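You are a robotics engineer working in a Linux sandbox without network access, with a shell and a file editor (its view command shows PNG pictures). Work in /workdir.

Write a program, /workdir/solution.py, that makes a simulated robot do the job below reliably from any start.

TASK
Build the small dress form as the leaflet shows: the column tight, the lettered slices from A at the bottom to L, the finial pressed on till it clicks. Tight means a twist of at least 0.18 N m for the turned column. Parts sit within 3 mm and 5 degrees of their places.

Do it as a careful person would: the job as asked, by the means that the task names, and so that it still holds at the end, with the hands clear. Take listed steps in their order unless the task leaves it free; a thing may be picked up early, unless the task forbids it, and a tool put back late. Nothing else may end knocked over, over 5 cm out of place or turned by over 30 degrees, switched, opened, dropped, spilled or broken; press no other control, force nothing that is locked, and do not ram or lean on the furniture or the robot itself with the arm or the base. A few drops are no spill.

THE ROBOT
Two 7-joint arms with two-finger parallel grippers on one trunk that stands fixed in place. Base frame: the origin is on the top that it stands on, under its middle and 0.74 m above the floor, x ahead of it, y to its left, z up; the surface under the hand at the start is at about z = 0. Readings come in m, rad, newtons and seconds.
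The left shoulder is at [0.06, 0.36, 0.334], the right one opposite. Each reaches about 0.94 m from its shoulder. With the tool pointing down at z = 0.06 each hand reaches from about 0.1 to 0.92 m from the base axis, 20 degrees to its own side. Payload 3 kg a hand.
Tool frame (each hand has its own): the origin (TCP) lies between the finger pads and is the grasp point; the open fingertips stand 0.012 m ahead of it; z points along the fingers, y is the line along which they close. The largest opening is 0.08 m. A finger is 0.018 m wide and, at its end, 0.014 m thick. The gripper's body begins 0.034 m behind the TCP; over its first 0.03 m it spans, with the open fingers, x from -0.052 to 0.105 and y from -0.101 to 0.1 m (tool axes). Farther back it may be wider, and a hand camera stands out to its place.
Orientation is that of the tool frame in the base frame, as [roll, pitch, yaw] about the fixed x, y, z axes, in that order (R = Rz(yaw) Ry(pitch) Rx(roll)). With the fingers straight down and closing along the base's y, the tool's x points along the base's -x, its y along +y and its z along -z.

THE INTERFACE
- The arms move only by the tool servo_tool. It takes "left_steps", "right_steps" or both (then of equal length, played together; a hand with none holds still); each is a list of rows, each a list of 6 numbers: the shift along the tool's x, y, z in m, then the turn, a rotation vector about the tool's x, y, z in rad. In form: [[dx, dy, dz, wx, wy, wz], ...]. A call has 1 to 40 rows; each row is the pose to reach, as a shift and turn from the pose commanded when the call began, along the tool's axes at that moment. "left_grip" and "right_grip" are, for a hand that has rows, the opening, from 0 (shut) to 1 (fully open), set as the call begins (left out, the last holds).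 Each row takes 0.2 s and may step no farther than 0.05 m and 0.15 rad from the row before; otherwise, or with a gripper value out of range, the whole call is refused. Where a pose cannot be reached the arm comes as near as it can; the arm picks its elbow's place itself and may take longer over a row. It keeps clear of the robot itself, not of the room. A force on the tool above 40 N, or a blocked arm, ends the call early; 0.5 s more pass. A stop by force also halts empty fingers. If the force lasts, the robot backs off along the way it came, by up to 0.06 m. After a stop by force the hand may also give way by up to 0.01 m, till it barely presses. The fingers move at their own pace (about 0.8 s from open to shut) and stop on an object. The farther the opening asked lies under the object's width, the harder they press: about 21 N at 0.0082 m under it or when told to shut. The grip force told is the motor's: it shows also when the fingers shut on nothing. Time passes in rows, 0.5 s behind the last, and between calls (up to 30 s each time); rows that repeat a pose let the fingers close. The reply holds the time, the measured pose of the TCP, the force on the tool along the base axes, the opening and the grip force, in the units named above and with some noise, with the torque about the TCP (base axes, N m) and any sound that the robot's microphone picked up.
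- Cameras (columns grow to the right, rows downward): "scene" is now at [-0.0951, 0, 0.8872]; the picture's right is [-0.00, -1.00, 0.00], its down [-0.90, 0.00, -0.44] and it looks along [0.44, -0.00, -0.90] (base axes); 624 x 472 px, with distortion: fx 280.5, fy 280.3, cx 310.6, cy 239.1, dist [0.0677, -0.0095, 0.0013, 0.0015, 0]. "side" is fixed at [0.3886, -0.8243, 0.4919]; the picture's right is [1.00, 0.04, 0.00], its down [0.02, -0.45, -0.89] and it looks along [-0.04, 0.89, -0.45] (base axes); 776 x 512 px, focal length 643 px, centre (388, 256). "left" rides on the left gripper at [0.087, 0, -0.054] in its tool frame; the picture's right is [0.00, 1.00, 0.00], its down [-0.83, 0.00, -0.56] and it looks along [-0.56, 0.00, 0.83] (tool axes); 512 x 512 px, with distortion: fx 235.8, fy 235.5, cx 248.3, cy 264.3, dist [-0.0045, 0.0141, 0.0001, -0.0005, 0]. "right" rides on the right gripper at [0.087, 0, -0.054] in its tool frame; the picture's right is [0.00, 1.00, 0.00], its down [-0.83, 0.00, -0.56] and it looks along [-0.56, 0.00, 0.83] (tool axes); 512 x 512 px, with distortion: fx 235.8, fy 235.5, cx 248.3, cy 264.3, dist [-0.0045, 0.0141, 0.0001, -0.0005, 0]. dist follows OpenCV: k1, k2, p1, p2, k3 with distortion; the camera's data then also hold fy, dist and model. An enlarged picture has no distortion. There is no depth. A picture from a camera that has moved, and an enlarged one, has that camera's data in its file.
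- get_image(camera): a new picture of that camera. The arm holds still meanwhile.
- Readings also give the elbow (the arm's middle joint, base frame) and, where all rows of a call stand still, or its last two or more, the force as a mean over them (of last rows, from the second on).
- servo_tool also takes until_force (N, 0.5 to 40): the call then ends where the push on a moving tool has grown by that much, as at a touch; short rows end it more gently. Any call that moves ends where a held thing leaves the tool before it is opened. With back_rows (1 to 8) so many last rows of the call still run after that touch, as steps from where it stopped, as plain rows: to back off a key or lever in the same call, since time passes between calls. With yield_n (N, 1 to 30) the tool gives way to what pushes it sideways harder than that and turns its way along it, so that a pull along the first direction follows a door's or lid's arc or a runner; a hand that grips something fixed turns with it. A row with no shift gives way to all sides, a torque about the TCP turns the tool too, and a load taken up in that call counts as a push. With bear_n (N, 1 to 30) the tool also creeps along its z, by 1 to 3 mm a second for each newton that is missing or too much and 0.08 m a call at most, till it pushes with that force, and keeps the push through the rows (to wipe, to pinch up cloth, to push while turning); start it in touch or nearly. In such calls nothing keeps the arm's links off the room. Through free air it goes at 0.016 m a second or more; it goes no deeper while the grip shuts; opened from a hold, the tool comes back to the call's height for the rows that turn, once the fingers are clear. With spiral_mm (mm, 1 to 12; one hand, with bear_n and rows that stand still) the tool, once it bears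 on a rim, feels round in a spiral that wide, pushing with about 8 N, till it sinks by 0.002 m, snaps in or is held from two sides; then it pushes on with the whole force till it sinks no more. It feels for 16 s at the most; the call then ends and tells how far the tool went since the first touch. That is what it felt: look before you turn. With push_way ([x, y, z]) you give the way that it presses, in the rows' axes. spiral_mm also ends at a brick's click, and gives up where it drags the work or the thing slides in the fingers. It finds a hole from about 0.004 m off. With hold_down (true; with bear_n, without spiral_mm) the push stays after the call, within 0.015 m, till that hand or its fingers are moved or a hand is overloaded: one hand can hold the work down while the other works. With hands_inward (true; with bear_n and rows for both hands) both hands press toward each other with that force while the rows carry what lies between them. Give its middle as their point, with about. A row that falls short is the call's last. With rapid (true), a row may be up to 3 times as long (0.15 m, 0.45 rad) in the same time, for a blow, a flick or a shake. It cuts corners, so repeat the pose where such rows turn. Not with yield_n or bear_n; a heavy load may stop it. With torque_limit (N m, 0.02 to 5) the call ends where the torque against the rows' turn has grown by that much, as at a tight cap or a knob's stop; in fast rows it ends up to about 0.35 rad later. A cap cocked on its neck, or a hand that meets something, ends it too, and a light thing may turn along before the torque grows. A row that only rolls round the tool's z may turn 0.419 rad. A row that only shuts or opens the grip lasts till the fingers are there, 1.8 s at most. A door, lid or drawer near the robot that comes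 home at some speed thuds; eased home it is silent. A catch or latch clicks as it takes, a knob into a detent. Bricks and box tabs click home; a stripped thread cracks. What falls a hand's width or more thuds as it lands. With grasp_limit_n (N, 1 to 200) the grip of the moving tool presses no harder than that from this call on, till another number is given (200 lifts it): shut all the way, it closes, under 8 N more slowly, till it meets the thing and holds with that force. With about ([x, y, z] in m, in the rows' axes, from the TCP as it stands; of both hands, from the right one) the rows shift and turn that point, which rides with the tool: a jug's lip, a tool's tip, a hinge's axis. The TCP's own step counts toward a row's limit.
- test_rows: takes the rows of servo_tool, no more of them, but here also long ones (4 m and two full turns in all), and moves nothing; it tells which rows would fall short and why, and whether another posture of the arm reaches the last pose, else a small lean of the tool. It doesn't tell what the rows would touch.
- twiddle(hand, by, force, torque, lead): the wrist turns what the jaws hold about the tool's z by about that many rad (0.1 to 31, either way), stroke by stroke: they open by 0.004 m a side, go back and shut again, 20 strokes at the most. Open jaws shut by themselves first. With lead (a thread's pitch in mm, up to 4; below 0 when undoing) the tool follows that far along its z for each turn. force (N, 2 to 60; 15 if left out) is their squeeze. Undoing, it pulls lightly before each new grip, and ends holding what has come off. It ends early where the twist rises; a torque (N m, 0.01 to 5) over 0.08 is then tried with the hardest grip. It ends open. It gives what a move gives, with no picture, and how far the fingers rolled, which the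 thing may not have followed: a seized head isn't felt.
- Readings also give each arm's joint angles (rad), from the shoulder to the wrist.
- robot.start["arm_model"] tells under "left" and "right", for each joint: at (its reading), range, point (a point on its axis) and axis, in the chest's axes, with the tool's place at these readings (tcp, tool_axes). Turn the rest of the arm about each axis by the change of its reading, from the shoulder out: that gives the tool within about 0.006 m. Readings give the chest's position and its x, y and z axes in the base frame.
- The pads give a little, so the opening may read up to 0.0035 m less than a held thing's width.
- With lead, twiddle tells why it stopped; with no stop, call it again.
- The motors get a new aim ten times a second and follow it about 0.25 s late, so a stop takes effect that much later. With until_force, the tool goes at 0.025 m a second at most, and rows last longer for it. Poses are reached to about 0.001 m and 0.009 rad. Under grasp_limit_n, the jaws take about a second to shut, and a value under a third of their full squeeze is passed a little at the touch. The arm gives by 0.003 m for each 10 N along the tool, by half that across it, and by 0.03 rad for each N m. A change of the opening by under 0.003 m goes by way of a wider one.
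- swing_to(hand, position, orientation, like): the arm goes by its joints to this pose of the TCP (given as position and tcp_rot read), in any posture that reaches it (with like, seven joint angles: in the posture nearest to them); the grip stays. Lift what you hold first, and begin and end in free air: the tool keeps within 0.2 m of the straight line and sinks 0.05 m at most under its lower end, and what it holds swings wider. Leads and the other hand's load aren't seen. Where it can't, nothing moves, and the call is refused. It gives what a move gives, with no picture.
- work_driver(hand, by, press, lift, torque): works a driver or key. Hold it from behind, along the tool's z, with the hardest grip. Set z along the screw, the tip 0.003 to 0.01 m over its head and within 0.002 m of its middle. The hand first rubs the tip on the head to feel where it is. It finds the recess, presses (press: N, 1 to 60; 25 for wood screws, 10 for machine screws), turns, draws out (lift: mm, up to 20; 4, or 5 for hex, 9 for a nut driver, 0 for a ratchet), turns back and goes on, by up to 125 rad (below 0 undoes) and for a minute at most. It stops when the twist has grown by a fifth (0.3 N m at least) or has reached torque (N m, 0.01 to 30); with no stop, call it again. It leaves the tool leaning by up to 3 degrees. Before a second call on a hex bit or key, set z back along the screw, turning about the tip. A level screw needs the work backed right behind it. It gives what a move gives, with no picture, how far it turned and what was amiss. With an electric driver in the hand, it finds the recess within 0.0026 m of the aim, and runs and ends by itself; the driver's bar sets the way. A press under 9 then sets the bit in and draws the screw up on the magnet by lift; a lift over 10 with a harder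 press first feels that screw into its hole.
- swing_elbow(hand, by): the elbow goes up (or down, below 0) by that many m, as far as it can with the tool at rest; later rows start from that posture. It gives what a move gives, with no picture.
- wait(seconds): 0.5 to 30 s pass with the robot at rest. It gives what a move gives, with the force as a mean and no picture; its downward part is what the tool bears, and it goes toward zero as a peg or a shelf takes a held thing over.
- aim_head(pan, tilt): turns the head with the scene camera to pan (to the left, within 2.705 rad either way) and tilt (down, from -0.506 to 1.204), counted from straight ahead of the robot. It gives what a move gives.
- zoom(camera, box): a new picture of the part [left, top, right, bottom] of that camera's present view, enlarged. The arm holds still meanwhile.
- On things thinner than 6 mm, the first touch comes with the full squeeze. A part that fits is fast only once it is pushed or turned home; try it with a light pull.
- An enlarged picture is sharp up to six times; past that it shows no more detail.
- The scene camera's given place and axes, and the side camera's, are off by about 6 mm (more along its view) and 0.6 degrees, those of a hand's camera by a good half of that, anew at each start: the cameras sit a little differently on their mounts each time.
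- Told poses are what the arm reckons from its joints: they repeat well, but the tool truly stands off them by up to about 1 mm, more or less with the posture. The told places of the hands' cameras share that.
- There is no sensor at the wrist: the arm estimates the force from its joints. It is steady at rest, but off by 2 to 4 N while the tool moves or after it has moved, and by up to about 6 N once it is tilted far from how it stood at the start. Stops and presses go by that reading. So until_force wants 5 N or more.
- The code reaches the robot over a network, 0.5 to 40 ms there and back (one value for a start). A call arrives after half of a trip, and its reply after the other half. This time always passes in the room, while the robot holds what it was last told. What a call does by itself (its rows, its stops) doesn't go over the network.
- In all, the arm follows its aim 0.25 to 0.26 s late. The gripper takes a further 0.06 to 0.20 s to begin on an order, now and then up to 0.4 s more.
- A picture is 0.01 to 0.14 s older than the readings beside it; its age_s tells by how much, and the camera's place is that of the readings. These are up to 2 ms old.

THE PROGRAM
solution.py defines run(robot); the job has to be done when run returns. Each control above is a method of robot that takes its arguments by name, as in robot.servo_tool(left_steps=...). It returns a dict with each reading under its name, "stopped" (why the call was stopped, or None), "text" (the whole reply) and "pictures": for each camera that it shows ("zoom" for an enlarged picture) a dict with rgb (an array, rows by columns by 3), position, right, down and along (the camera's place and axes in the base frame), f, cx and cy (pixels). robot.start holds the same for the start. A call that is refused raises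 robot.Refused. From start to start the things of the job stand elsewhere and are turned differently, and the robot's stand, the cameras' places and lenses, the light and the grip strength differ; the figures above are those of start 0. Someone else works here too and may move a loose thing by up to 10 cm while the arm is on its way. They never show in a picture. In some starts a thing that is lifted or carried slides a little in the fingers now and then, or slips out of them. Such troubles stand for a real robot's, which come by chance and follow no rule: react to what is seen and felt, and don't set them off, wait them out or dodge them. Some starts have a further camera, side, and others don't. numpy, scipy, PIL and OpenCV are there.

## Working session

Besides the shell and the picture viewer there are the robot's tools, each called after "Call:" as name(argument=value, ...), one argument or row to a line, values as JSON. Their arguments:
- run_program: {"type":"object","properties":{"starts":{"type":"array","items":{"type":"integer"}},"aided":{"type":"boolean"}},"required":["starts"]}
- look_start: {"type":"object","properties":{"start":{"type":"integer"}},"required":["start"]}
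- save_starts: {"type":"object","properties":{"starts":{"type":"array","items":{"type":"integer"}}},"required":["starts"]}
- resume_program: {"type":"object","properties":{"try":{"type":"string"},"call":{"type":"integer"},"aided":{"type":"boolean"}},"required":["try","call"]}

Start 0 reads:
time: 0.0
left_position: [0.6642, 0.1468, 0.2945]
left_tcp_rot: [3.141, 0.0, -3.141]
left_contact_force: [0.0, 0.0, 0.0]
left_torque: [0.0, 0.0, 0.0]
left_finger_gap: 0.0801
left_grasp_force: 0.2
left_joint angles: [0.236, 0.312, 0.117, 1.751, -0.04, 1.082, 0.365]
left_elbow: [0.228, 0.3101, 0.609]
right_position: [0.4789, -0.296, 0.2804]
right_tcp_rot: [3.142, 0.0, 3.142]
right_contact_force: [0.0, 0.0, 0.0]
right_torque: [0.0, 0.0, 0.0]
right_finger_gap: 0.0801
right_grasp_force: 0.0
right_joint angles: [0.072, -0.307, 0.08, 2.545, 0.031, 0.906, 0.127]
right_elbow: [0.042, -0.3553, 0.6601]
chest position: [0.0, 0.0, 0.334]
chest axes: [[1.0, 0.0, 0.0], [0.0, 1.0, 0.0], [0.0, 0.0, 1.0]]
head pan, tilt: [0.0, 1.11]
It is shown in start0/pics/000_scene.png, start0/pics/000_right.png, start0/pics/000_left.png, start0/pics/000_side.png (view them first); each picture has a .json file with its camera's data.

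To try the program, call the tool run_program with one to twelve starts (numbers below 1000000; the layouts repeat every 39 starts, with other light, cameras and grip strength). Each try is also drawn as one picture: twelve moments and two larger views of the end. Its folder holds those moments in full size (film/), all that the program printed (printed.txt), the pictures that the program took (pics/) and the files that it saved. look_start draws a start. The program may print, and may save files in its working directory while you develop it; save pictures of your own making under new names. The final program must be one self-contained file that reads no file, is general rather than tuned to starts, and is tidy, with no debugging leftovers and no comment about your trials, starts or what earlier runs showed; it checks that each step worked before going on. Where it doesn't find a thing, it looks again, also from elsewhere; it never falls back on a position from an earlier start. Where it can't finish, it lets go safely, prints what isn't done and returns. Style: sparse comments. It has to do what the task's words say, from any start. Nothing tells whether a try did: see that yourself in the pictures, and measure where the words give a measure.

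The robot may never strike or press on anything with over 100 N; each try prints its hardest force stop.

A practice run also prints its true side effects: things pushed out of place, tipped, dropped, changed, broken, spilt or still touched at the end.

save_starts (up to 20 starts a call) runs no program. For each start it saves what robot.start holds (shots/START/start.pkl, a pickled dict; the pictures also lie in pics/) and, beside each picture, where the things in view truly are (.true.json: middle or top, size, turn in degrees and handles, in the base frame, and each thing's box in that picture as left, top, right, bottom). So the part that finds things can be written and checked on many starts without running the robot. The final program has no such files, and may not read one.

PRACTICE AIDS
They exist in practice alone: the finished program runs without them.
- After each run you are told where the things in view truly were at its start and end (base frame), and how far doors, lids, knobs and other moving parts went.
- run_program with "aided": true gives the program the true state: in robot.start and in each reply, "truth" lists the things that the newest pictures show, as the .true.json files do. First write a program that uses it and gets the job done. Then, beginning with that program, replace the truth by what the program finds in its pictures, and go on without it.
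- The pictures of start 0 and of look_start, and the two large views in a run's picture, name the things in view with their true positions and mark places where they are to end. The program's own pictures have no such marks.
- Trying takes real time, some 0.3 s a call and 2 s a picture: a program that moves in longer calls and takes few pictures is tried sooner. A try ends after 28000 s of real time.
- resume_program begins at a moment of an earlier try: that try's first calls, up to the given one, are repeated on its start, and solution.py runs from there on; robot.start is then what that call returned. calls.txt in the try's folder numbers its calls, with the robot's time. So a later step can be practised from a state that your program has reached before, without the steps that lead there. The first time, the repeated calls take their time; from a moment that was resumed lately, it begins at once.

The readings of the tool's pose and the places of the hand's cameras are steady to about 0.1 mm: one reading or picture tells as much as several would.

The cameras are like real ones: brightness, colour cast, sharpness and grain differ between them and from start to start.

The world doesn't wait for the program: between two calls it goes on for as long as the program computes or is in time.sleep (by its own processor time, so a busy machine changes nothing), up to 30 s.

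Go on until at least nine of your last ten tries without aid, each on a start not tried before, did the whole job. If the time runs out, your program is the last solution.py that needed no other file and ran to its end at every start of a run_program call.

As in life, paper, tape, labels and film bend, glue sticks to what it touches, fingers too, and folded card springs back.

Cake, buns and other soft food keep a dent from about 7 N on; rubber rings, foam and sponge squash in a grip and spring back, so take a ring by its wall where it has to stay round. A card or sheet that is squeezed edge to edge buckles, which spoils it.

```bash
cd /workdir; ls -laR . | head -50; cat start0/pics/*.json; nproc; free -g; python3 -c "import cv2, scipy, numpy; print(cv2.__version__, scipy.__version__, numpy.__version__)"
```

```text
.:
total 16
drwxr-xr-x  4 agent agent 4096 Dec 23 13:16 .
drwxr-xr-x 22 root  root  4096 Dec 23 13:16 ..
drwxr-xr-x  2 agent agent 4096 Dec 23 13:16 pics
drwxr-xr-x  3 agent agent 4096 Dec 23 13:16 start0

./pics:
total 8
drwxr-xr-x 2 agent agent 4096 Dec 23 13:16 .
drwxr-xr-x 4 agent agent 4096 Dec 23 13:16 ..

./start0:
total 12
drwxr-xr-x 3 agent agent 4096 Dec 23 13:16 .
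drwxr-xr-x 4 agent agent 4096 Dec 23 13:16 ..
drwxr-xr-x 2 agent agent 4096 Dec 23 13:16 pics

./start0/pics:
total 1648
drwxr-xr-x 2 agent agent   4096 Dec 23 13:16 .
drwxr-xr-x 3 agent agent   4096 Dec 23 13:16 ..
-rw-r--r-- 1 agent agent    274 Jan  1  1970 000_left.json
-rw-r--r-- 1 agent agent 303850 Jan  1  1970 000_left.png
-rw-r--r-- 1 agent agent    273 Jan  1  1970 000_right.json
-rw-r--r-- 1 agent agent 380592 Jan  1  1970 000_right.png
-rw-r--r-- 1 agent agent    267 Jan  1  1970 000_scene.json
-rw-r--r-- 1 agent agent 375924 Jan  1  1970 000_scene.png
-rw-r--r-- 1 agent agent    196 Jan  1  1970 000_side.json
-rw-r--r-- 1 agent agent 596727 Jan  1  1970 000_side.png
{"position": [0.5786, 0.1463, 0.3472], "right": [-0.0015, 1.0, -0.0001], "down": [0.8268, 0.0013, 0.5626], "along": [0.5626, 0.0008, -0.8268], "f": 235.8, "cx": 248.3, "cy": 264.3, "fy": 235.5, "dist": [-0.0045, 0.0141, 0.0001, -0.0005, 0], "model": "radial", "age_s": 0.03}{"position": [0.3923, -0.2964, 0.3335], "right": [-0.0021, 1.0, 0.0003], "down": [0.827, 0.0016, 0.5622], "along": [0.5622, 0.0014, -0.827], "f": 235.8, "cx": 248.3, "cy": 264.3, "fy": 235.5, "dist": [-0.0045, 0.0141, 0.0001, -0.0005, 0], "model": "radial", "age_s": 0.027}{"position": [-0.0951, 0.0, 0.8872], "right": [-0.0006, -1.0, 0.0], "down": [-0.896, 0.0005, -0.444], "along": [0.444, -0.0003, -0.896], "f": 280.5, "cx": 310.6, "cy": 239.1, "fy": 280.3, "dist": [0.0677, -0.0095, 0.0013, 0.0015, 0], "model": "radial", "age_s": 0.03}{"position": [0.3886, -0.8243, 0.4919], "right": [0.9992, 0.0392, 0.0], "down": [0.0176, -0.4486, -0.8935], "along": [-0.035, 0.8929, -0.449], "f": 643.1, "cx": 388.0, "cy": 256.0, "age_s": 0.021}2
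               total        used        free      shared  buff/cache   available
Mem:               3           0           3           0           0           3
Swap:              0           0           0
4.12.0 1.16.1 2.3.5
```

View /workdir/start0/pics/000_scene.png

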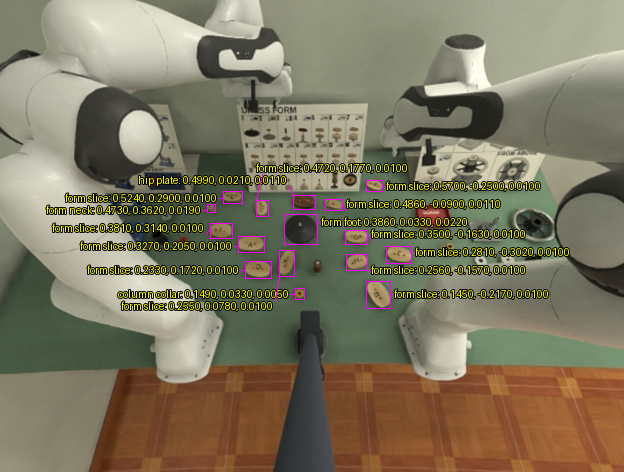

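View /workdir/start0/pics/000_right.png

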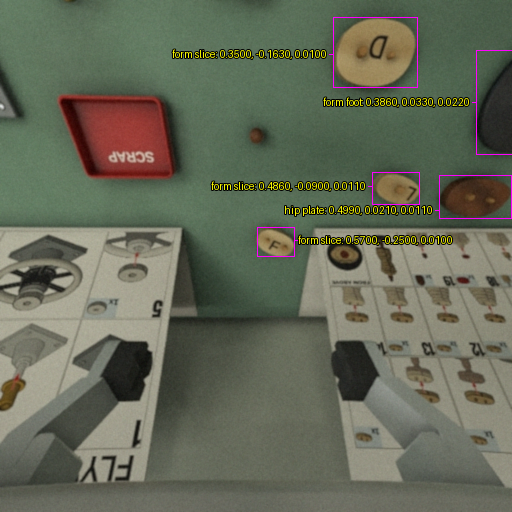

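View /workdir/start0/pics/000_left.png

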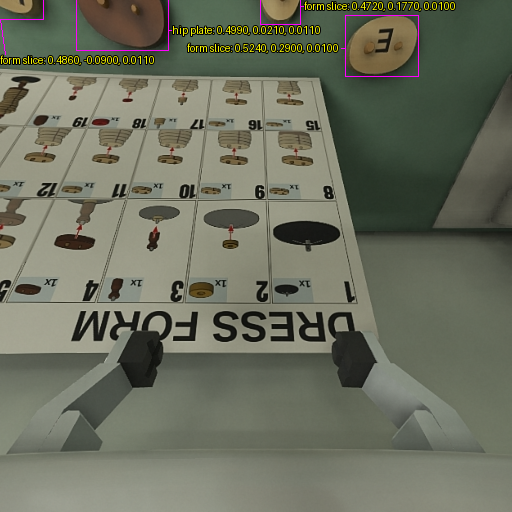

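View /workdir/start0/pics/000_side.png

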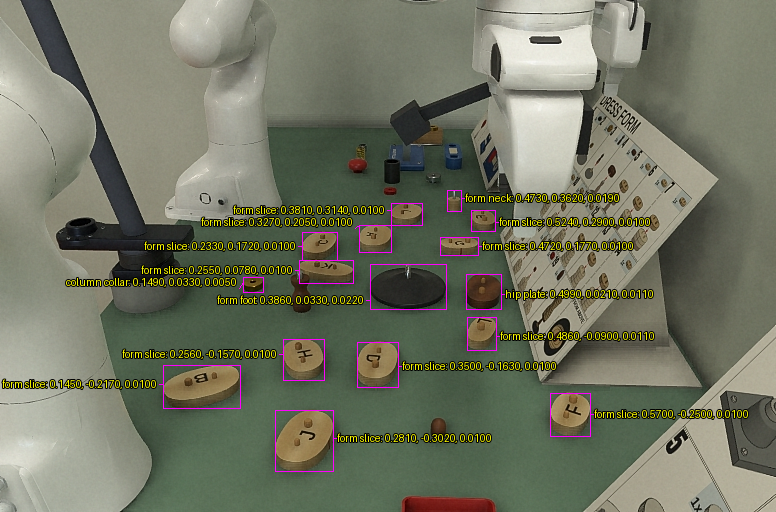

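Call:
save_starts(
  starts=[0,1,2,3,4,5,6,7,8,9,10,11,12,13,14,15,16,17,18,19],
)

```text
shots/0: start.pkl, pics/000_scene.true.json, pics/000_right.true.json, pics/000_left.true.json, pics/000_side.true.json
shots/1: start.pkl, pics/000_scene.true.json, pics/000_right.true.json, pics/000_left.true.json, pics/000_side.true.json
shots/2: start.pkl, pics/000_scene.true.json, pics/000_right.true.json, pics/000_left.true.json, pics/000_side.true.json
shots/3: start.pkl, pics/000_scene.true.json, pics/000_right.true.json, pics/000_left.true.json, pics/000_side.true.json
shots/4: start.pkl, pics/000_scene.true.json, pics/000_right.true.json, pics/000_left.true.json, pics/000_side.true.json
shots/5: start.pkl, pics/000_scene.true.json, pics/000_right.true.json, pics/000_left.true.json, pics/000_side.true.json
shots/6: start.pkl, pics/000_scene.true.json, pics/000_right.true.json, pics/000_left.true.json, pics/000_side.true.json
shots/7: start.pkl, pics/000_scene.true.json, pics/000_right.true.json, pics/000_left.true.json, pics/000_side.true.json
shots/8: start.pkl, pics/000_scene.true.json, pics/000_right.true.json, pics/000_left.true.json, pics/000_side.true.json
shots/9: start.pkl, pics/000_scene.true.json, pics/000_right.true.json, pics/000_left.true.json, pics/000_side.true.json
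shots/10: start.pkl, pics/000_scene.true.json, pics/000_right.true.json, pics/000_left.true.json, pics/000_side.true.json
shots/11: start.pkl, pics/000_scene.true.json, pics/000_right.true.json, pics/000_left.true.json, pics/000_side.true.json
shots/12: start.pkl, pics/000_scene.true.json, pics/000_right.true.json, pics/000_left.true.json, pics/000_side.true.json
shots/13: start.pkl, pics/000_scene.true.json, pics/000_right.true.json, pics/000_left.true.json, pics/000_side.true.json
shots/14: start.pkl, pics/000_scene.true.json, pics/000_right.true.json, pics/000_left.true.json, pics/000_side.true.json
shots/15: start.pkl, pics/000_scene.true.json, pics/000_right.true.json, pics/000_left.true.json, pics/000_side.true.json
shots/16: start.pkl, pics/000_scene.true.json, pics/000_right.true.json, pics/000_left.true.json, pics/000_side.true.json
shots/17: start.pkl, pics/000_scene.true.json, pics/000_right.true.json, pics/000_left.true.json, pics/000_side.true.json
shots/18: start.pkl, pics/000_scene.true.json, pics/000_right.true.json, pics/000_left.true.json, pics/000_side.true.json
shots/19: start.pkl, pics/000_scene.true.json, pics/000_right.true.json, pics/000_left.true.json, pics/000_side.true.json
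```

```bash
cd /workdir; ls -R shots | head -40; cat shots/0/pics/*scene.true.json
```

```text
shots:
0
1
10
11
12
13
14
15
16
17
18
19
2
3
4
5
6
7
8
9

shots/0:
pics
start.pkl

shots/0/pics:
000_left.json
000_left.png
000_left.true.json
000_right.json
000_right.png
000_right.true.json
000_scene.json
000_scene.png
000_scene.true.json
000_side.json
000_side.png
000_side.true.json

{"time_s": 0.0, "things": [{"name": "form foot", "centre": [0.386, 0.033, 0.022], "size": [0.116, 0.116, 0.044], "yaw": -92.0, "tilt": 0, "foot_top_z": [0.0, 0.044], "box": [284, 214, 317, 244]}, {"name": "column collar", "centre": [0.149, 0.033, 0.005], "size": [0.03, 0.03, 0.01], "yaw": -37.0, "tilt": 0, "foot_top_z": [0.0, 0.01], "box": [295, 288, 304, 299]}, {"name": "hip plate", "centre": [0.499, 0.021, 0.011], "size": [0.082, 0.051, 0.021], "yaw": -99.0, "tilt": 0, "foot_top_z": [0.0, 0.021], "box": [293, 195, 315, 209]}, {"name": "form slice", "centre": [0.327, 0.205, 0.01], "size": [0.086, 0.055, 0.02], "yaw": -94.0, "tilt": 0, "foot_top_z": [0.0, 0.02], "box": [238, 236, 264, 252]}, {"name": "form slice", "centre": [0.145, -0.217, 0.01], "size": [0.087, 0.056, 0.02], "yaw": -155.0, "tilt": 0, "foot_top_z": [0.0, 0.02], "box": [366, 281, 390, 308]}, {"name": "form slice", "centre": [0.233, 0.172, 0.01], "size": [0.084, 0.054, 0.02], "yaw": 80.0, "tilt": 0, "foot_top_z": [0.0, 0.02], "box": [245, 261, 271, 278]}, {"name": "form slice", "centre": [0.35, -0.163, 0.01], "size": [0.077, 0.049, 0.02], "yaw": -96.0, "tilt": 0, "foot_top_z": [0.0, 0.02], "box": [345, 230, 367, 244]}, {"name": "form slice", "centre": [0.524, 0.29, 0.01], "size": [0.068, 0.044, 0.02], "yaw": -88.0, "tilt": 0, "foot_top_z": [0.0, 0.02], "box": [223, 191, 242, 203]}, {"name": "form slice", "centre": [0.57, -0.25,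 0.01], "size": [0.06, 0.04, 0.02], "yaw": 63.0, "tilt": 0, "foot_top_z": [0.0, 0.02], "box": [366, 180, 382, 191]}, {"name": "form slice", "centre": [0.472, 0.177, 0.01], "size": [0.064, 0.042, 0.02], "yaw": 6.0, "tilt": 0, "foot_top_z": [0.0, 0.02], "box": [256, 200, 268, 216]}, {"name": "form slice", "centre": [0.256, -0.157, 0.01], "size": [0.07, 0.048, 0.02], "yaw": 110.0, "tilt": 0, "foot_top_z": [0.0, 0.02], "box": [346, 254, 367, 270]}, {"name": "form slice", "centre": [0.381, 0.314, 0.01], "size": [0.075, 0.056, 0.02], "yaw": 79.0, "tilt": 0, "foot_top_z": [0.0, 0.02], "box": [210, 223, 232, 238]}, {"name": "form slice", "centre": [0.281, -0.302, 0.01], "size": [0.079, 0.053, 0.02], "yaw": 76.0, "tilt": 0, "foot_top_z": [0.0, 0.02], "box": [386, 246, 411, 263]}, {"name": "form slice", "centre": [0.255, 0.078, 0.01], "size": [0.089, 0.044, 0.02], "yaw": 165.0, "tilt": 0, "foot_top_z": [0.0, 0.02], "box": [279, 250, 294, 276]}, {"name": "form slice", "centre": [0.486, -0.09, 0.011], "size": [0.062, 0.034, 0.022], "yaw": -110.0, "tilt": 0, "foot_top_z": [0.0, 0.022], "box": [325, 199, 342, 210]}, {"name": "form neck", "centre": [0.473, 0.362, 0.019], "size": [0.028, 0.028, 0.038], "yaw": 3.0, "tilt": 0, "foot_top_z": [0.0, 0.038], "box": [207, 204, 215, 212]}]}
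```

```bash
cd /workdir; python3 -c "
import json,glob,pickle
for s in range(20):
    T={}
    for f in glob.glob(f'shots/{s}/pics/*.true.json'):
        for t in json.load(open(f))['things']:
            T[(t['name'],tuple(t['centre']))]=t
    print(s,len(T))
    for k,t in T.items():
        if t['name']!='form slice' or s<1: print('   ',{a:b for a,b in t.items() if a!='box'})
d=pickle.load(open('shots/0/start.pkl','rb'))
for k,v in d.items():
    if k!='pictures': print(k,':',v)
print({k:{a:(b if a!='rgb' else b.shape) for a,b in v.items()} for k,v in d['pictures'].items()})
"
```

```text
0 16
    {'name': 'form foot', 'centre': [0.386, 0.033, 0.022], 'size': [0.116, 0.116, 0.044], 'yaw': -92.0, 'tilt': 0, 'foot_top_z': [0.0, 0.044]}
    {'name': 'column collar', 'centre': [0.149, 0.033, 0.005], 'size': [0.03, 0.03, 0.01], 'yaw': -37.0, 'tilt': 0, 'foot_top_z': [0.0, 0.01]}
    {'name': 'hip plate', 'centre': [0.499, 0.021, 0.011], 'size': [0.082, 0.051, 0.021], 'yaw': -99.0, 'tilt': 0, 'foot_top_z': [0.0, 0.021]}
    {'name': 'form slice', 'centre': [0.327, 0.205, 0.01], 'size': [0.086, 0.055, 0.02], 'yaw': -94.0, 'tilt': 0, 'foot_top_z': [0.0, 0.02]}
    {'name': 'form slice', 'centre': [0.145, -0.217, 0.01], 'size': [0.087, 0.056, 0.02], 'yaw': -155.0, 'tilt': 0, 'foot_top_z': [0.0, 0.02]}
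    {'name': 'form slice', 'centre': [0.233, 0.172, 0.01], 'size': [0.084, 0.054, 0.02], 'yaw': 80.0, 'tilt': 0, 'foot_top_z': [0.0, 0.02]}
    {'name': 'form slice', 'centre': [0.35, -0.163, 0.01], 'size': [0.077, 0.049, 0.02], 'yaw': -96.0, 'tilt': 0, 'foot_top_z': [0.0, 0.02]}
    {'name': 'form slice', 'centre': [0.524, 0.29, 0.01], 'size': [0.068, 0.044, 0.02], 'yaw': -88.0, 'tilt': 0, 'foot_top_z': [0.0, 0.02]}
    {'name': 'form slice', 'centre': [0.57, -0.25, 0.01], 'size': [0.06, 0.04, 0.02], 'yaw': 63.0, 'tilt': 0, 'foot_top_z': [0.0, 0.02]}
    {'name': 'form slice', 'centre': [0.472, 0.177, 0.01], 'size': [0.064, 0.042, 0.02], 'yaw': 6.0, 'tilt': 0, 'foot_top_z': [0.0, 0.02]}
    {'name': 'form slice', 'centre': [0.256, -0.157, 0.01], 'size': [0.07, 0.048, 0.02], 'yaw': 110.0, 'tilt': 0, 'foot_top_z': [0.0, 0.02]}
    {'name': 'form slice', 'centre': [0.381, 0.314, 0.01], 'size': [0.075, 0.056, 0.02], 'yaw': 79.0, 'tilt': 0, 'foot_top_z': [0.0, 0.02]}
    {'name': 'form slice', 'centre': [0.281, -0.302, 0.01], 'size': [0.079, 0.053, 0.02], 'yaw': 76.0, 'tilt': 0, 'foot_top_z': [0.0, 0.02]}
    {'name': 'form slice', 'centre': [0.255, 0.078, 0.01], 'size': [0.089, 0.044, 0.02], 'yaw': 165.0, 'tilt': 0, 'foot_top_z': [0.0, 0.02]}
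    {'name': 'form slice', 'centre': [0.486, -0.09, 0.011], 'size': [0.062, 0.034, 0.022], 'yaw': -110.0, 'tilt': 0, 'foot_top_z': [0.0, 0.022]}
    {'name': 'form neck', 'centre': [0.473, 0.362, 0.019], 'size': [0.028, 0.028, 0.038], 'yaw': 3.0, 'tilt': 0, 'foot_top_z': [0.0, 0.038]}
1 16
    {'name': 'form foot', 'centre': [0.371, 0.14, 0.022], 'size': [0.116, 0.116, 0.044], 'yaw': -83.0, 'tilt': 0, 'foot_top_z': [0.0, 0.044]}
    {'name': 'column collar', 'centre': [0.363, 0.509, 0.005], 'size': [0.03, 0.03, 0.01], 'yaw': -135.0, 'tilt': 0, 'foot_top_z': [0.0, 0.01]}
    {'name': 'hip plate', 'centre': [0.492, 0.14, 0.011], 'size': [0.082, 0.051, 0.021], 'yaw': -98.0, 'tilt': 0, 'foot_top_z': [0.0, 0.021]}
    {'name': 'form neck', 'centre': [0.23, 0.461, 0.019], 'size': [0.028, 0.028, 0.038], 'yaw': 36.0, 'tilt': 0, 'foot_top_z': [0.0, 0.038]}
2 16
    {'name': 'form foot', 'centre': [0.362, 0.132, 0.022], 'size': [0.116, 0.116, 0.044], 'yaw': 176.0, 'tilt': 0, 'foot_top_z': [0.0, 0.044]}
    {'name': 'column collar', 'centre': [0.192, 0.151, 0.005], 'size': [0.03, 0.03, 0.01], 'yaw': -28.0, 'tilt': 0, 'foot_top_z': [0.0, 0.01]}
    {'name': 'hip plate', 'centre': [0.482, 0.144, 0.011], 'size': [0.082, 0.051, 0.021], 'yaw': -110.0, 'tilt': 0, 'foot_top_z': [0.0, 0.021]}
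    {'name': 'form neck', 'centre': [0.201, 0.498, 0.019], 'size': [0.028, 0.028, 0.038], 'yaw': -175.0, 'tilt': 0, 'foot_top_z': [0.0, 0.038]}
3 16
    {'name': 'form foot', 'centre': [0.46, 0.081, 0.022], 'size': [0.116, 0.116, 0.044], 'yaw': -173.0, 'tilt': 0, 'foot_top_z': [0.0, 0.044]}
    {'name': 'column collar', 'centre': [0.273, -0.068, 0.005], 'size': [0.03, 0.03, 0.01], 'yaw': 163.0, 'tilt': 0, 'foot_top_z': [0.0, 0.01]}
    {'name': 'hip plate', 'centre': [0.454, 0.405, 0.011], 'size': [0.082, 0.051, 0.021], 'yaw': 11.0, 'tilt': 0, 'foot_top_z': [0.0, 0.021]}
    {'name': 'form neck', 'centre': [0.29, 0.331, 0.019], 'size': [0.028, 0.028, 0.038], 'yaw': 28.0, 'tilt': 0, 'foot_top_z': [0.0, 0.038]}
4 16
    {'name': 'form foot', 'centre': [0.362, 0.105, 0.022], 'size': [0.116, 0.116, 0.044], 'yaw': -80.0, 'tilt': 0, 'foot_top_z': [0.0, 0.044]}
    {'name': 'column collar', 'centre': [0.499, 0.295, 0.005], 'size': [0.03, 0.03, 0.01], 'yaw': -90.0, 'tilt': 0, 'foot_top_z': [0.0, 0.01]}
    {'name': 'hip plate', 'centre': [0.495, 0.097, 0.011], 'size': [0.082, 0.051, 0.021], 'yaw': -102.0, 'tilt': 0, 'foot_top_z': [0.0, 0.021]}
    {'name': 'form neck', 'centre': [0.183, 0.41, 0.019], 'size': [0.028, 0.028, 0.038], 'yaw': -77.0, 'tilt': 0, 'foot_top_z': [0.0, 0.038]}
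5 16
    {'name': 'form foot', 'centre': [0.372, -0.043, 0.022], 'size': [0.116, 0.116, 0.044], 'yaw': -89.0, 'tilt': 0, 'foot_top_z': [0.0, 0.044]}
    {'name': 'column collar', 'centre': [0.319, 0.17, 0.005], 'size': [0.03, 0.03, 0.01], 'yaw': 18.0, 'tilt': 0, 'foot_top_z': [0.0, 0.01]}
    {'name': 'hip plate', 'centre': [0.494, -0.043, 0.011], 'size': [0.082, 0.051, 0.021], 'yaw': 109.0, 'tilt': 0, 'foot_top_z': [0.0, 0.021]}
    {'name': 'form neck', 'centre': [0.21, 0.289, 0.019], 'size': [0.028, 0.028, 0.038], 'yaw': 57.0, 'tilt': 0, 'foot_top_z': [0.0, 0.038]}
6 16
    {'name': 'form foot', 'centre': [0.354, 0.446, 0.022], 'size': [0.116, 0.116, 0.044], 'yaw': -95.0, 'tilt': 0, 'foot_top_z': [0.0, 0.044]}
    {'name': 'column collar', 'centre': [0.279, 0.3, 0.005], 'size': [0.03, 0.03, 0.01], 'yaw': 86.0, 'tilt': 0, 'foot_top_z': [0.0, 0.01]}
    {'name': 'hip plate', 'centre': [0.49, 0.446, 0.011], 'size': [0.082, 0.051, 0.021], 'yaw': -76.0, 'tilt': 0, 'foot_top_z': [0.0, 0.021]}
    {'name': 'form neck', 'centre': [0.272, 0.871, 0.019], 'size': [0.028, 0.028, 0.038], 'yaw': -86.0, 'tilt': 0, 'foot_top_z': [0.0, 0.038]}
7 16
    {'name': 'form foot', 'centre': [0.356, 0.003, 0.022], 'size': [0.116, 0.116, 0.044], 'yaw': -80.0, 'tilt': 0, 'foot_top_z': [0.0, 0.044]}
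    {'name': 'column collar', 'centre': [0.138, 0.031, 0.005], 'size': [0.03, 0.03, 0.01], 'yaw': 111.0, 'tilt': 0, 'foot_top_z': [0.0, 0.01]}
    {'name': 'hip plate', 'centre': [0.489, 0.042, 0.011], 'size': [0.082, 0.051, 0.021], 'yaw': -77.0, 'tilt': 0, 'foot_top_z': [0.0, 0.021]}
    {'name': 'form neck', 'centre': [0.591, 0.328, 0.019], 'size': [0.028, 0.028, 0.038], 'yaw': -117.0, 'tilt': 0, 'foot_top_z': [0.0, 0.038]}
8 16
    {'name': 'form foot', 'centre': [0.372, -0.055, 0.022], 'size': [0.116, 0.116, 0.044], 'yaw': 83.0, 'tilt': 0, 'foot_top_z': [0.0, 0.044]}
    {'name': 'column collar', 'centre': [0.207, 0.024, 0.005], 'size': [0.03, 0.03, 0.01], 'yaw': 25.0, 'tilt': 0, 'foot_top_z': [0.0, 0.01]}
    {'name': 'hip plate', 'centre': [0.491, -0.047, 0.011], 'size': [0.082, 0.051, 0.021], 'yaw': 72.0, 'tilt': 0, 'foot_top_z': [0.0, 0.021]}
    {'name': 'form neck', 'centre': [0.359, 0.318, 0.019], 'size': [0.028, 0.028, 0.038], 'yaw': -104.0, 'tilt': 0, 'foot_top_z': [0.0, 0.038]}
9 16
    {'name': 'form foot', 'centre': [0.357, 0.042, 0.022], 'size': [0.116, 0.116, 0.044], 'yaw': -94.0, 'tilt': 0, 'foot_top_z': [0.0, 0.044]}
    {'name': 'column collar', 'centre': [0.289, 0.207, 0.005], 'size': [0.03, 0.03, 0.01], 'yaw': -150.0, 'tilt': 0, 'foot_top_z': [0.0, 0.01]}
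    {'name': 'hip plate', 'centre': [0.484, 0.001, 0.011], 'size': [0.082, 0.051, 0.021], 'yaw': -90.0, 'tilt': 0, 'foot_top_z': [0.0, 0.021]}
    {'name': 'form neck', 'centre': [0.13, 0.143, 0.019], 'size': [0.028, 0.028, 0.038], 'yaw': -136.0, 'tilt': 0, 'foot_top_z': [0.0, 0.038]}
10 16
    {'name': 'form foot', 'centre': [0.327, 0.087, 0.022], 'size': [0.116, 0.116, 0.044], 'yaw': -90.0, 'tilt': 0, 'foot_top_z': [0.0, 0.044]}
    {'name': 'column collar', 'centre': [0.168, -0.016, 0.005], 'size': [0.03, 0.03, 0.01], 'yaw': 12.0, 'tilt': 0, 'foot_top_z': [0.0, 0.01]}
    {'name': 'hip plate', 'centre': [0.446, 0.123, 0.011], 'size': [0.082, 0.051, 0.021], 'yaw': -75.0, 'tilt': 0, 'foot_top_z': [0.0, 0.021]}
    {'name': 'form neck', 'centre': [0.202, 0.432, 0.019], 'size': [0.028, 0.028, 0.038], 'yaw': 63.0, 'tilt': 0, 'foot_top_z': [0.0, 0.038]}
11 16
    {'name': 'form foot', 'centre': [0.337, -0.024, 0.022], 'size': [0.116, 0.116, 0.044], 'yaw': -90.0, 'tilt': 0, 'foot_top_z': [0.0, 0.044]}
    {'name': 'column collar', 'centre': [0.232, 0.032, 0.005], 'size': [0.03, 0.03, 0.01], 'yaw': -11.0, 'tilt': 0, 'foot_top_z': [0.0, 0.01]}
    {'name': 'hip plate', 'centre': [0.45, 0.018, 0.011], 'size': [0.082, 0.051, 0.021], 'yaw': -87.0, 'tilt': 0, 'foot_top_z': [0.0, 0.021]}
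    {'name': 'form neck', 'centre': [0.395, 0.253, 0.019], 'size': [0.028, 0.028, 0.038], 'yaw': -51.0, 'tilt': 0, 'foot_top_z': [0.0, 0.038]}
12 16
    {'name': 'form foot', 'centre': [0.387, -0.094, 0.022], 'size': [0.116, 0.116, 0.044], 'yaw': 101.0, 'tilt': 0, 'foot_top_z': [0.0, 0.044]}
    {'name': 'column collar', 'centre': [0.177, 0.119, 0.005], 'size': [0.03, 0.03, 0.01], 'yaw': -81.0, 'tilt': 0, 'foot_top_z': [0.0, 0.01]}
    {'name': 'hip plate', 'centre': [0.502, -0.067, 0.011], 'size': [0.082, 0.051, 0.021], 'yaw': -92.0, 'tilt': 0, 'foot_top_z': [0.0, 0.021]}
    {'name': 'form neck', 'centre': [0.449, 0.293, 0.019], 'size': [0.028, 0.028, 0.038], 'yaw': 100.0, 'tilt': 0, 'foot_top_z': [0.0, 0.038]}
13 16
    {'name': 'form foot', 'centre': [0.372, -0.056, 0.022], 'size': [0.116, 0.116, 0.044], 'yaw': -85.0, 'tilt': 0, 'foot_top_z': [0.0, 0.044]}
    {'name': 'column collar', 'centre': [0.123, 0.079, 0.005], 'size': [0.03, 0.03, 0.01], 'yaw': 77.0, 'tilt': 0, 'foot_top_z': [0.0, 0.01]}
    {'name': 'hip plate', 'centre': [0.482, 0.023, 0.011], 'size': [0.082, 0.051, 0.021], 'yaw': 95.0, 'tilt': 0, 'foot_top_z': [0.0, 0.021]}
    {'name': 'form neck', 'centre': [0.189, 0.0, 0.019], 'size': [0.028, 0.028, 0.038], 'yaw': 114.0, 'tilt': 0, 'foot_top_z': [0.0, 0.038]}
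14 16
    {'name': 'form foot', 'centre': [0.348, 0.014, 0.022], 'size': [0.116, 0.116, 0.044], 'yaw': -97.0, 'tilt': 0, 'foot_top_z': [0.0, 0.044]}
    {'name': 'column collar', 'centre': [0.103, 0.164, 0.005], 'size': [0.03, 0.03, 0.01], 'yaw': -105.0, 'tilt': 0, 'foot_top_z': [0.0, 0.01]}
    {'name': 'hip plate', 'centre': [0.478, -0.006, 0.011], 'size': [0.082, 0.051, 0.021], 'yaw': -93.0, 'tilt': 0, 'foot_top_z': [0.0, 0.021]}
    {'name': 'form neck', 'centre': [0.09, 0.221, 0.019], 'size': [0.028, 0.028, 0.038], 'yaw': -48.0, 'tilt': 0, 'foot_top_z': [0.0, 0.038]}
15 16
    {'name': 'form foot', 'centre': [0.391, 0.04, 0.022], 'size': [0.116, 0.116, 0.044], 'yaw': -91.0, 'tilt': 0, 'foot_top_z': [0.0, 0.044]}
    {'name': 'column collar', 'centre': [0.251, 0.396, 0.005], 'size': [0.03, 0.03, 0.01], 'yaw': 145.0, 'tilt': 0, 'foot_top_z': [0.0, 0.01]}
    {'name': 'hip plate', 'centre': [0.497, 0.037, 0.011], 'size': [0.082, 0.051, 0.021], 'yaw': -90.0, 'tilt': 0, 'foot_top_z': [0.0, 0.021]}
    {'name': 'form neck', 'centre': [0.163, 0.276, 0.019], 'size': [0.028, 0.028, 0.038], 'yaw': 126.0, 'tilt': 0, 'foot_top_z': [0.0, 0.038]}
16 16
    {'name': 'form foot', 'centre': [0.348, -0.1, 0.022], 'size': [0.116, 0.116, 0.044], 'yaw': -88.0, 'tilt': 0, 'foot_top_z': [0.0, 0.044]}
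    {'name': 'column collar', 'centre': [0.201, -0.08, 0.005], 'size': [0.03, 0.03, 0.01], 'yaw': -177.0, 'tilt': 0, 'foot_top_z': [0.0, 0.01]}
    {'name': 'hip plate', 'centre': [0.478, -0.16, 0.011], 'size': [0.082, 0.051, 0.021], 'yaw': -104.0, 'tilt': 0, 'foot_top_z': [0.0, 0.021]}
    {'name': 'form neck', 'centre': [0.612, 0.139, 0.019], 'size': [0.028, 0.028, 0.038], 'yaw': -19.0, 'tilt': 0, 'foot_top_z': [0.0, 0.038]}
17 16
    {'name': 'form foot', 'centre': [0.346, 0.037, 0.022], 'size': [0.116, 0.116, 0.044], 'yaw': -85.0, 'tilt': 0, 'foot_top_z': [0.0, 0.044]}
    {'name': 'column collar', 'centre': [0.274, -0.083, 0.005], 'size': [0.03, 0.03, 0.01], 'yaw': -91.0, 'tilt': 0, 'foot_top_z': [0.0, 0.01]}
    {'name': 'hip plate', 'centre': [0.483, 0.055, 0.011], 'size': [0.082, 0.051, 0.021], 'yaw': -87.0, 'tilt': 0, 'foot_top_z': [0.0, 0.021]}
    {'name': 'form neck', 'centre': [0.226, 0.385, 0.019], 'size': [0.028, 0.028, 0.038], 'yaw': -29.0, 'tilt': 0, 'foot_top_z': [0.0, 0.038]}
18 16
    {'name': 'form foot', 'centre': [0.353, -0.049, 0.022], 'size': [0.116, 0.116, 0.044], 'yaw': -84.0, 'tilt': 0, 'foot_top_z': [0.0, 0.044]}
    {'name': 'column collar', 'centre': [0.174, -0.118, 0.005], 'size': [0.03, 0.03, 0.01], 'yaw': 14.0, 'tilt': 0, 'foot_top_z': [0.0, 0.01]}
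    {'name': 'hip plate', 'centre': [0.482, -0.083, 0.011], 'size': [0.082, 0.051, 0.021], 'yaw': 177.0, 'tilt': 0, 'foot_top_z': [0.0, 0.021]}
    {'name': 'form neck', 'centre': [0.248, 0.267, 0.019], 'size': [0.028, 0.028, 0.038], 'yaw': -38.0, 'tilt': 0, 'foot_top_z': [0.0, 0.038]}
19 16
    {'name': 'form foot', 'centre': [0.376, 0.004, 0.022], 'size': [0.116, 0.116, 0.044], 'yaw': -90.0, 'tilt': 0, 'foot_top_z': [0.0, 0.044]}
    {'name': 'column collar', 'centre': [0.276, 0.395, 0.005], 'size': [0.03, 0.03, 0.01], 'yaw': 161.0, 'tilt': 0, 'foot_top_z': [0.0, 0.01]}
    {'name': 'hip plate', 'centre': [0.486, 0.019, 0.011], 'size': [0.082, 0.051, 0.021], 'yaw': -90.0, 'tilt': 0, 'foot_top_z': [0.0, 0.021]}
    {'name': 'form neck', 'centre': [0.086, 0.168, 0.019], 'size': [0.028, 0.028, 0.038], 'yaw': 10.0, 'tilt': 0, 'foot_top_z': [0.0, 0.038]}
stopped : None
text : time: 0.0
left_position: [0.6642, 0.1468, 0.2945]
left_tcp_rot: [3.141, 0.0, -3.141]
left_contact_force: [0.0, 0.0, 0.0]
left_torque: [0.0, 0.0, 0.0]
left_finger_gap: 0.0801
left_grasp_force: 0.2
left_joint angles: [0.236, 0.312, 0.117, 1.751, -0.04, 1.082, 0.365]
left_elbow: [0.228, 0.3101, 0.609]
right_position: [0.4789, -0.296, 0.2804]
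right_tcp_rot: [3.142, 0.0, 3.142]
right_contact_force: [0.0, 0.0, 0.0]
right_torque: [0.0, 0.0, 0.0]
right_finger_gap: 0.0801
right_grasp_force: 0.0
right_joint angles: [0.072, -0.307, 0.08, 2.545, 0.031, 0.906, 0.127]
right_elbow: [0.042, -0.3553, 0.6601]
chest position: [0.0, 0.0, 0.334]
chest axes: [[1.0, 0.0, 0.0], [0.0, 1.0, 0.0], [0.0, 0.0, 1.0]]
head pan, tilt: [0.0, 1.11]
time : 0.0
left_position : [0.6642, 0.1468, 0.2945]
left_tcp_rot : [3.141, 0.0, -3.141]
left_contact_force : [0.0, 0.0, 0.0]
left_torque : [0.0, 0.0, 0.0]
left_finger_gap : 0.0801
left_grasp_force : 0.2
left_joint angles : [0.236, 0.312, 0.117, 1.751, -0.04, 1.082, 0.365]
left_elbow : [0.228, 0.3101, 0.609]
right_position : [0.4789, -0.296, 0.2804]
right_tcp_rot : [3.142, 0.0, 3.142]
right_contact_force : [0.0, 0.0, 0.0]
right_torque : [0.0, 0.0, 0.0]
right_finger_gap : 0.0801
right_grasp_force : 0.0
right_joint angles : [0.072, -0.307, 0.08, 2.545, 0.031, 0.906, 0.127]
right_elbow : [0.042, -0.3553, 0.6601]
chest position : [0.0, 0.0, 0.334]
chest axes : [[1.0, 0.0, 0.0], [0.0, 1.0, 0.0], [0.0, 0.0, 1.0]]
head pan, tilt : [0.0, 1.11]
arm_model : {'left': {'at': [0.23544, 0.31294, 0.11624, 1.74969, -0.04032, 1.08123, 0.36477], 'range': [[-2.86234, 2.86234], [-1.72788, 1.72788], [-2.86234, 2.86234], [0.10472, 3.03687], [-2.86234, 2.86234], [-0.57596, 3.12414], [-3.64774, 2.07694]], 'point': [[0.06, 0.36, 0.0], [0.06, 0.36, 0.0], [0.1546, 0.3373, 0.3007], [0.2282, 0.3098, 0.2755], [0.5822, 0.1781, 0.1676], [0.5822, 0.1781, 0.1676], [0.6644, 0.1467, 0.0606]], 'axis': [[0.0, 0.0, -1.0], [0.2332, 0.9724, 0.0], [-0.2994, 0.0718, -0.9514], [0.3389, 0.9401, -0.0357], [-0.8244, 0.315, 0.4703], [0.3569, 0.9341, -0.0001], [0.0001, 0.0001, 1.0]], 'slides': [False, False, False, False, False, False, False],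 'tcp': [0.6643, 0.1467, -0.0394], 'tool_axes': [[-1.0, 0.0002, 0.0001], [0.0002, 1.0, -0.0001], [-0.0001, -0.0001, -1.0]]}, 'right': {'at': [0.07086, -0.30788, 0.07941, 2.54417, 0.03089, 0.9053, 0.12706], 'range': [[-2.86234, 2.86234], [-1.72788, 1.72788], [-2.86234, 2.86234], [0.10472, 3.03687], [-2.86234, 2.86234], [-0.57596, 3.12414], [-3.64774, 2.07694]], 'point': [[0.06, -0.36, 0.0], [0.06, -0.36, 0.0], [-0.0355, -0.3668, 0.3012], [0.0422, -0.3547, 0.3261], [0.3918, -0.3073, 0.1536], [0.3918, -0.3073, 0.1536], [0.4791, -0.296, 0.0466]], 'axis': [[0.0, 0.0, 1.0], [-0.0709, 0.9975, 0.0], [-0.3023, -0.0215, 0.953], [-0.1461, 0.989, -0.024], [0.7798, 0.1001, -0.618], [-0.1272, 0.9919, 0.0003], [-0.0007, 0.0002, -1.0]], 'slides': [False, False, False, False, False, False, False], 'tcp': [0.479, -0.296, -0.0534], 'tool_axes': [[-1.0, -0.0004, 0.0007], [-0.0004, 1.0, 0.0002], [-0.0007, 0.0002, -1.0]]}}
{'scene': {'position': array([-0.0951,  0.    ,  0.8872]), 'right': array([-6.e-04, -1.e+00,  0.e+00]), 'down': array([-8.96e-01,  5.00e-04, -4.44e-01]), 'along': array([ 4.44e-01, -3.00e-04, -8.96e-01]), 'f': 280.5, 'cx': 310.6, 'cy': 239.1, 'fy': 280.3, 'dist': array([ 0.0677, -0.0095,  0.0013,  0.0015,  0.    ]), 'model': 'radial', 'age_s': 0.03, 'rgb': (472, 624, 3)}, 'right': {'position': array([ 0.3923, -0.2964,  0.3335]), 'right': array([-2.1e-03,  1.0e+00,  3.0e-04]), 'down': array([0.827 , 0.0016, 0.5622]), 'along': array([ 0.5622,  0.0014, -0.827 ]), 'f': 235.8, 'cx': 248.3, 'cy': 264.3, 'fy': 235.5, 'dist': array([-0.0045,  0.0141,  0.0001, -0.0005,  0.    ]), 'model': 'radial', 'age_s': 0.027, 'rgb': (512, 512, 3)}, 'left': {'position': array([0.5786, 0.1463, 0.3472]), 'right': array([-1.5e-03,  1.0e+00, -1.0e-04]), 'down': array([0.8268, 0.0013, 0.5626]), 'along':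 array([ 5.626e-01,  8.000e-04, -8.268e-01]), 'f': 235.8, 'cx': 248.3, 'cy': 264.3, 'fy': 235.5, 'dist': array([-0.0045,  0.0141,  0.0001, -0.0005,  0.    ]), 'model': 'radial', 'age_s': 0.03, 'rgb': (512, 512, 3)}, 'side': {'position': array([ 0.3886, -0.8243,  0.4919]), 'right': array([0.9992, 0.0392, 0.    ]), 'down': array([ 0.0176, -0.4486, -0.8935]), 'along': array([-0.035 ,  0.8929, -0.449 ]), 'f': 643.1, 'cx': 388.0, 'cy': 256.0, 'age_s': 0.021, 'rgb': (512, 776, 3)}}
```

Call:
save_starts(
  starts=[20,21,22,23,24,25,26,27,28,29,30,31,32,33,34,35,36,37,38,39],
)

```text
shots/20: start.pkl, pics/000_scene.true.json, pics/000_right.true.json, pics/000_left.true.json, pics/000_side.true.json
shots/21: start.pkl, pics/000_scene.true.json, pics/000_right.true.json, pics/000_left.true.json, pics/000_side.true.json
shots/22: start.pkl, pics/000_scene.true.json, pics/000_right.true.json, pics/000_left.true.json, pics/000_side.true.json
shots/23: start.pkl, pics/000_scene.true.json, pics/000_right.true.json, pics/000_left.true.json, pics/000_side.true.json
shots/24: start.pkl, pics/000_scene.true.json, pics/000_right.true.json, pics/000_left.true.json, pics/000_side.true.json
shots/25: start.pkl, pics/000_scene.true.json, pics/000_right.true.json, pics/000_left.true.json, pics/000_side.true.json
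shots/26: start.pkl, pics/000_scene.true.json, pics/000_right.true.json, pics/000_left.true.json, pics/000_side.true.json
shots/27: start.pkl, pics/000_scene.true.json, pics/000_right.true.json, pics/000_left.true.json, pics/000_side.true.json
shots/28: start.pkl, pics/000_scene.true.json, pics/000_right.true.json, pics/000_left.true.json, pics/000_side.true.json
shots/29: start.pkl, pics/000_scene.true.json, pics/000_right.true.json, pics/000_left.true.json, pics/000_side.true.json
shots/30: start.pkl, pics/000_scene.true.json, pics/000_right.true.json, pics/000_left.true.json, pics/000_side.true.json
shots/31: start.pkl, pics/000_scene.true.json, pics/000_right.true.json, pics/000_left.true.json, pics/000_side.true.json
shots/32: start.pkl, pics/000_scene.true.json, pics/000_right.true.json, pics/000_left.true.json, pics/000_side.true.json
shots/33: start.pkl, pics/000_scene.true.json, pics/000_right.true.json, pics/000_left.true.json, pics/000_side.true.json
shots/34: start.pkl, pics/000_scene.true.json, pics/000_right.true.json, pics/000_left.true.json, pics/000_side.true.json
shots/35: start.pkl, pics/000_scene.true.json, pics/000_right.true.json, pics/000_left.true.json, pics/000_side.true.json
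shots/36: start.pkl, pics/000_scene.true.json, pics/000_right.true.json, pics/000_left.true.json, pics/000_side.true.json
shots/37: start.pkl, pics/000_scene.true.json, pics/000_right.true.json, pics/000_left.true.json, pics/000_side.true.json
shots/38: start.pkl, pics/000_scene.true.json, pics/000_right.true.json, pics/000_left.true.json, pics/000_side.true.json
shots/39: start.pkl, pics/000_scene.true.json, pics/000_right.true.json, pics/000_left.true.json, pics/000_side.true.json
```

```bash
cd /workdir; mkdir -p tmp; python3 -c "
from PIL import Image, ImageDraw
for k in range(4):
    M=Image.new('RGB',(624*3,330*4))
    for i in range(12):
        s=k*12+i
        if s>39: break
        im=Image.open(f'shots/{s}/pics/000_scene.png').crop((0,50,624,380))
        ImageDraw.Draw(im).text((5,5),str(s),fill=(255,0,0))
        M.paste(im,(i%3*624,i//3*330))
    M.save(f'tmp/m{k}.png')
"
```

```text
(no output)
```

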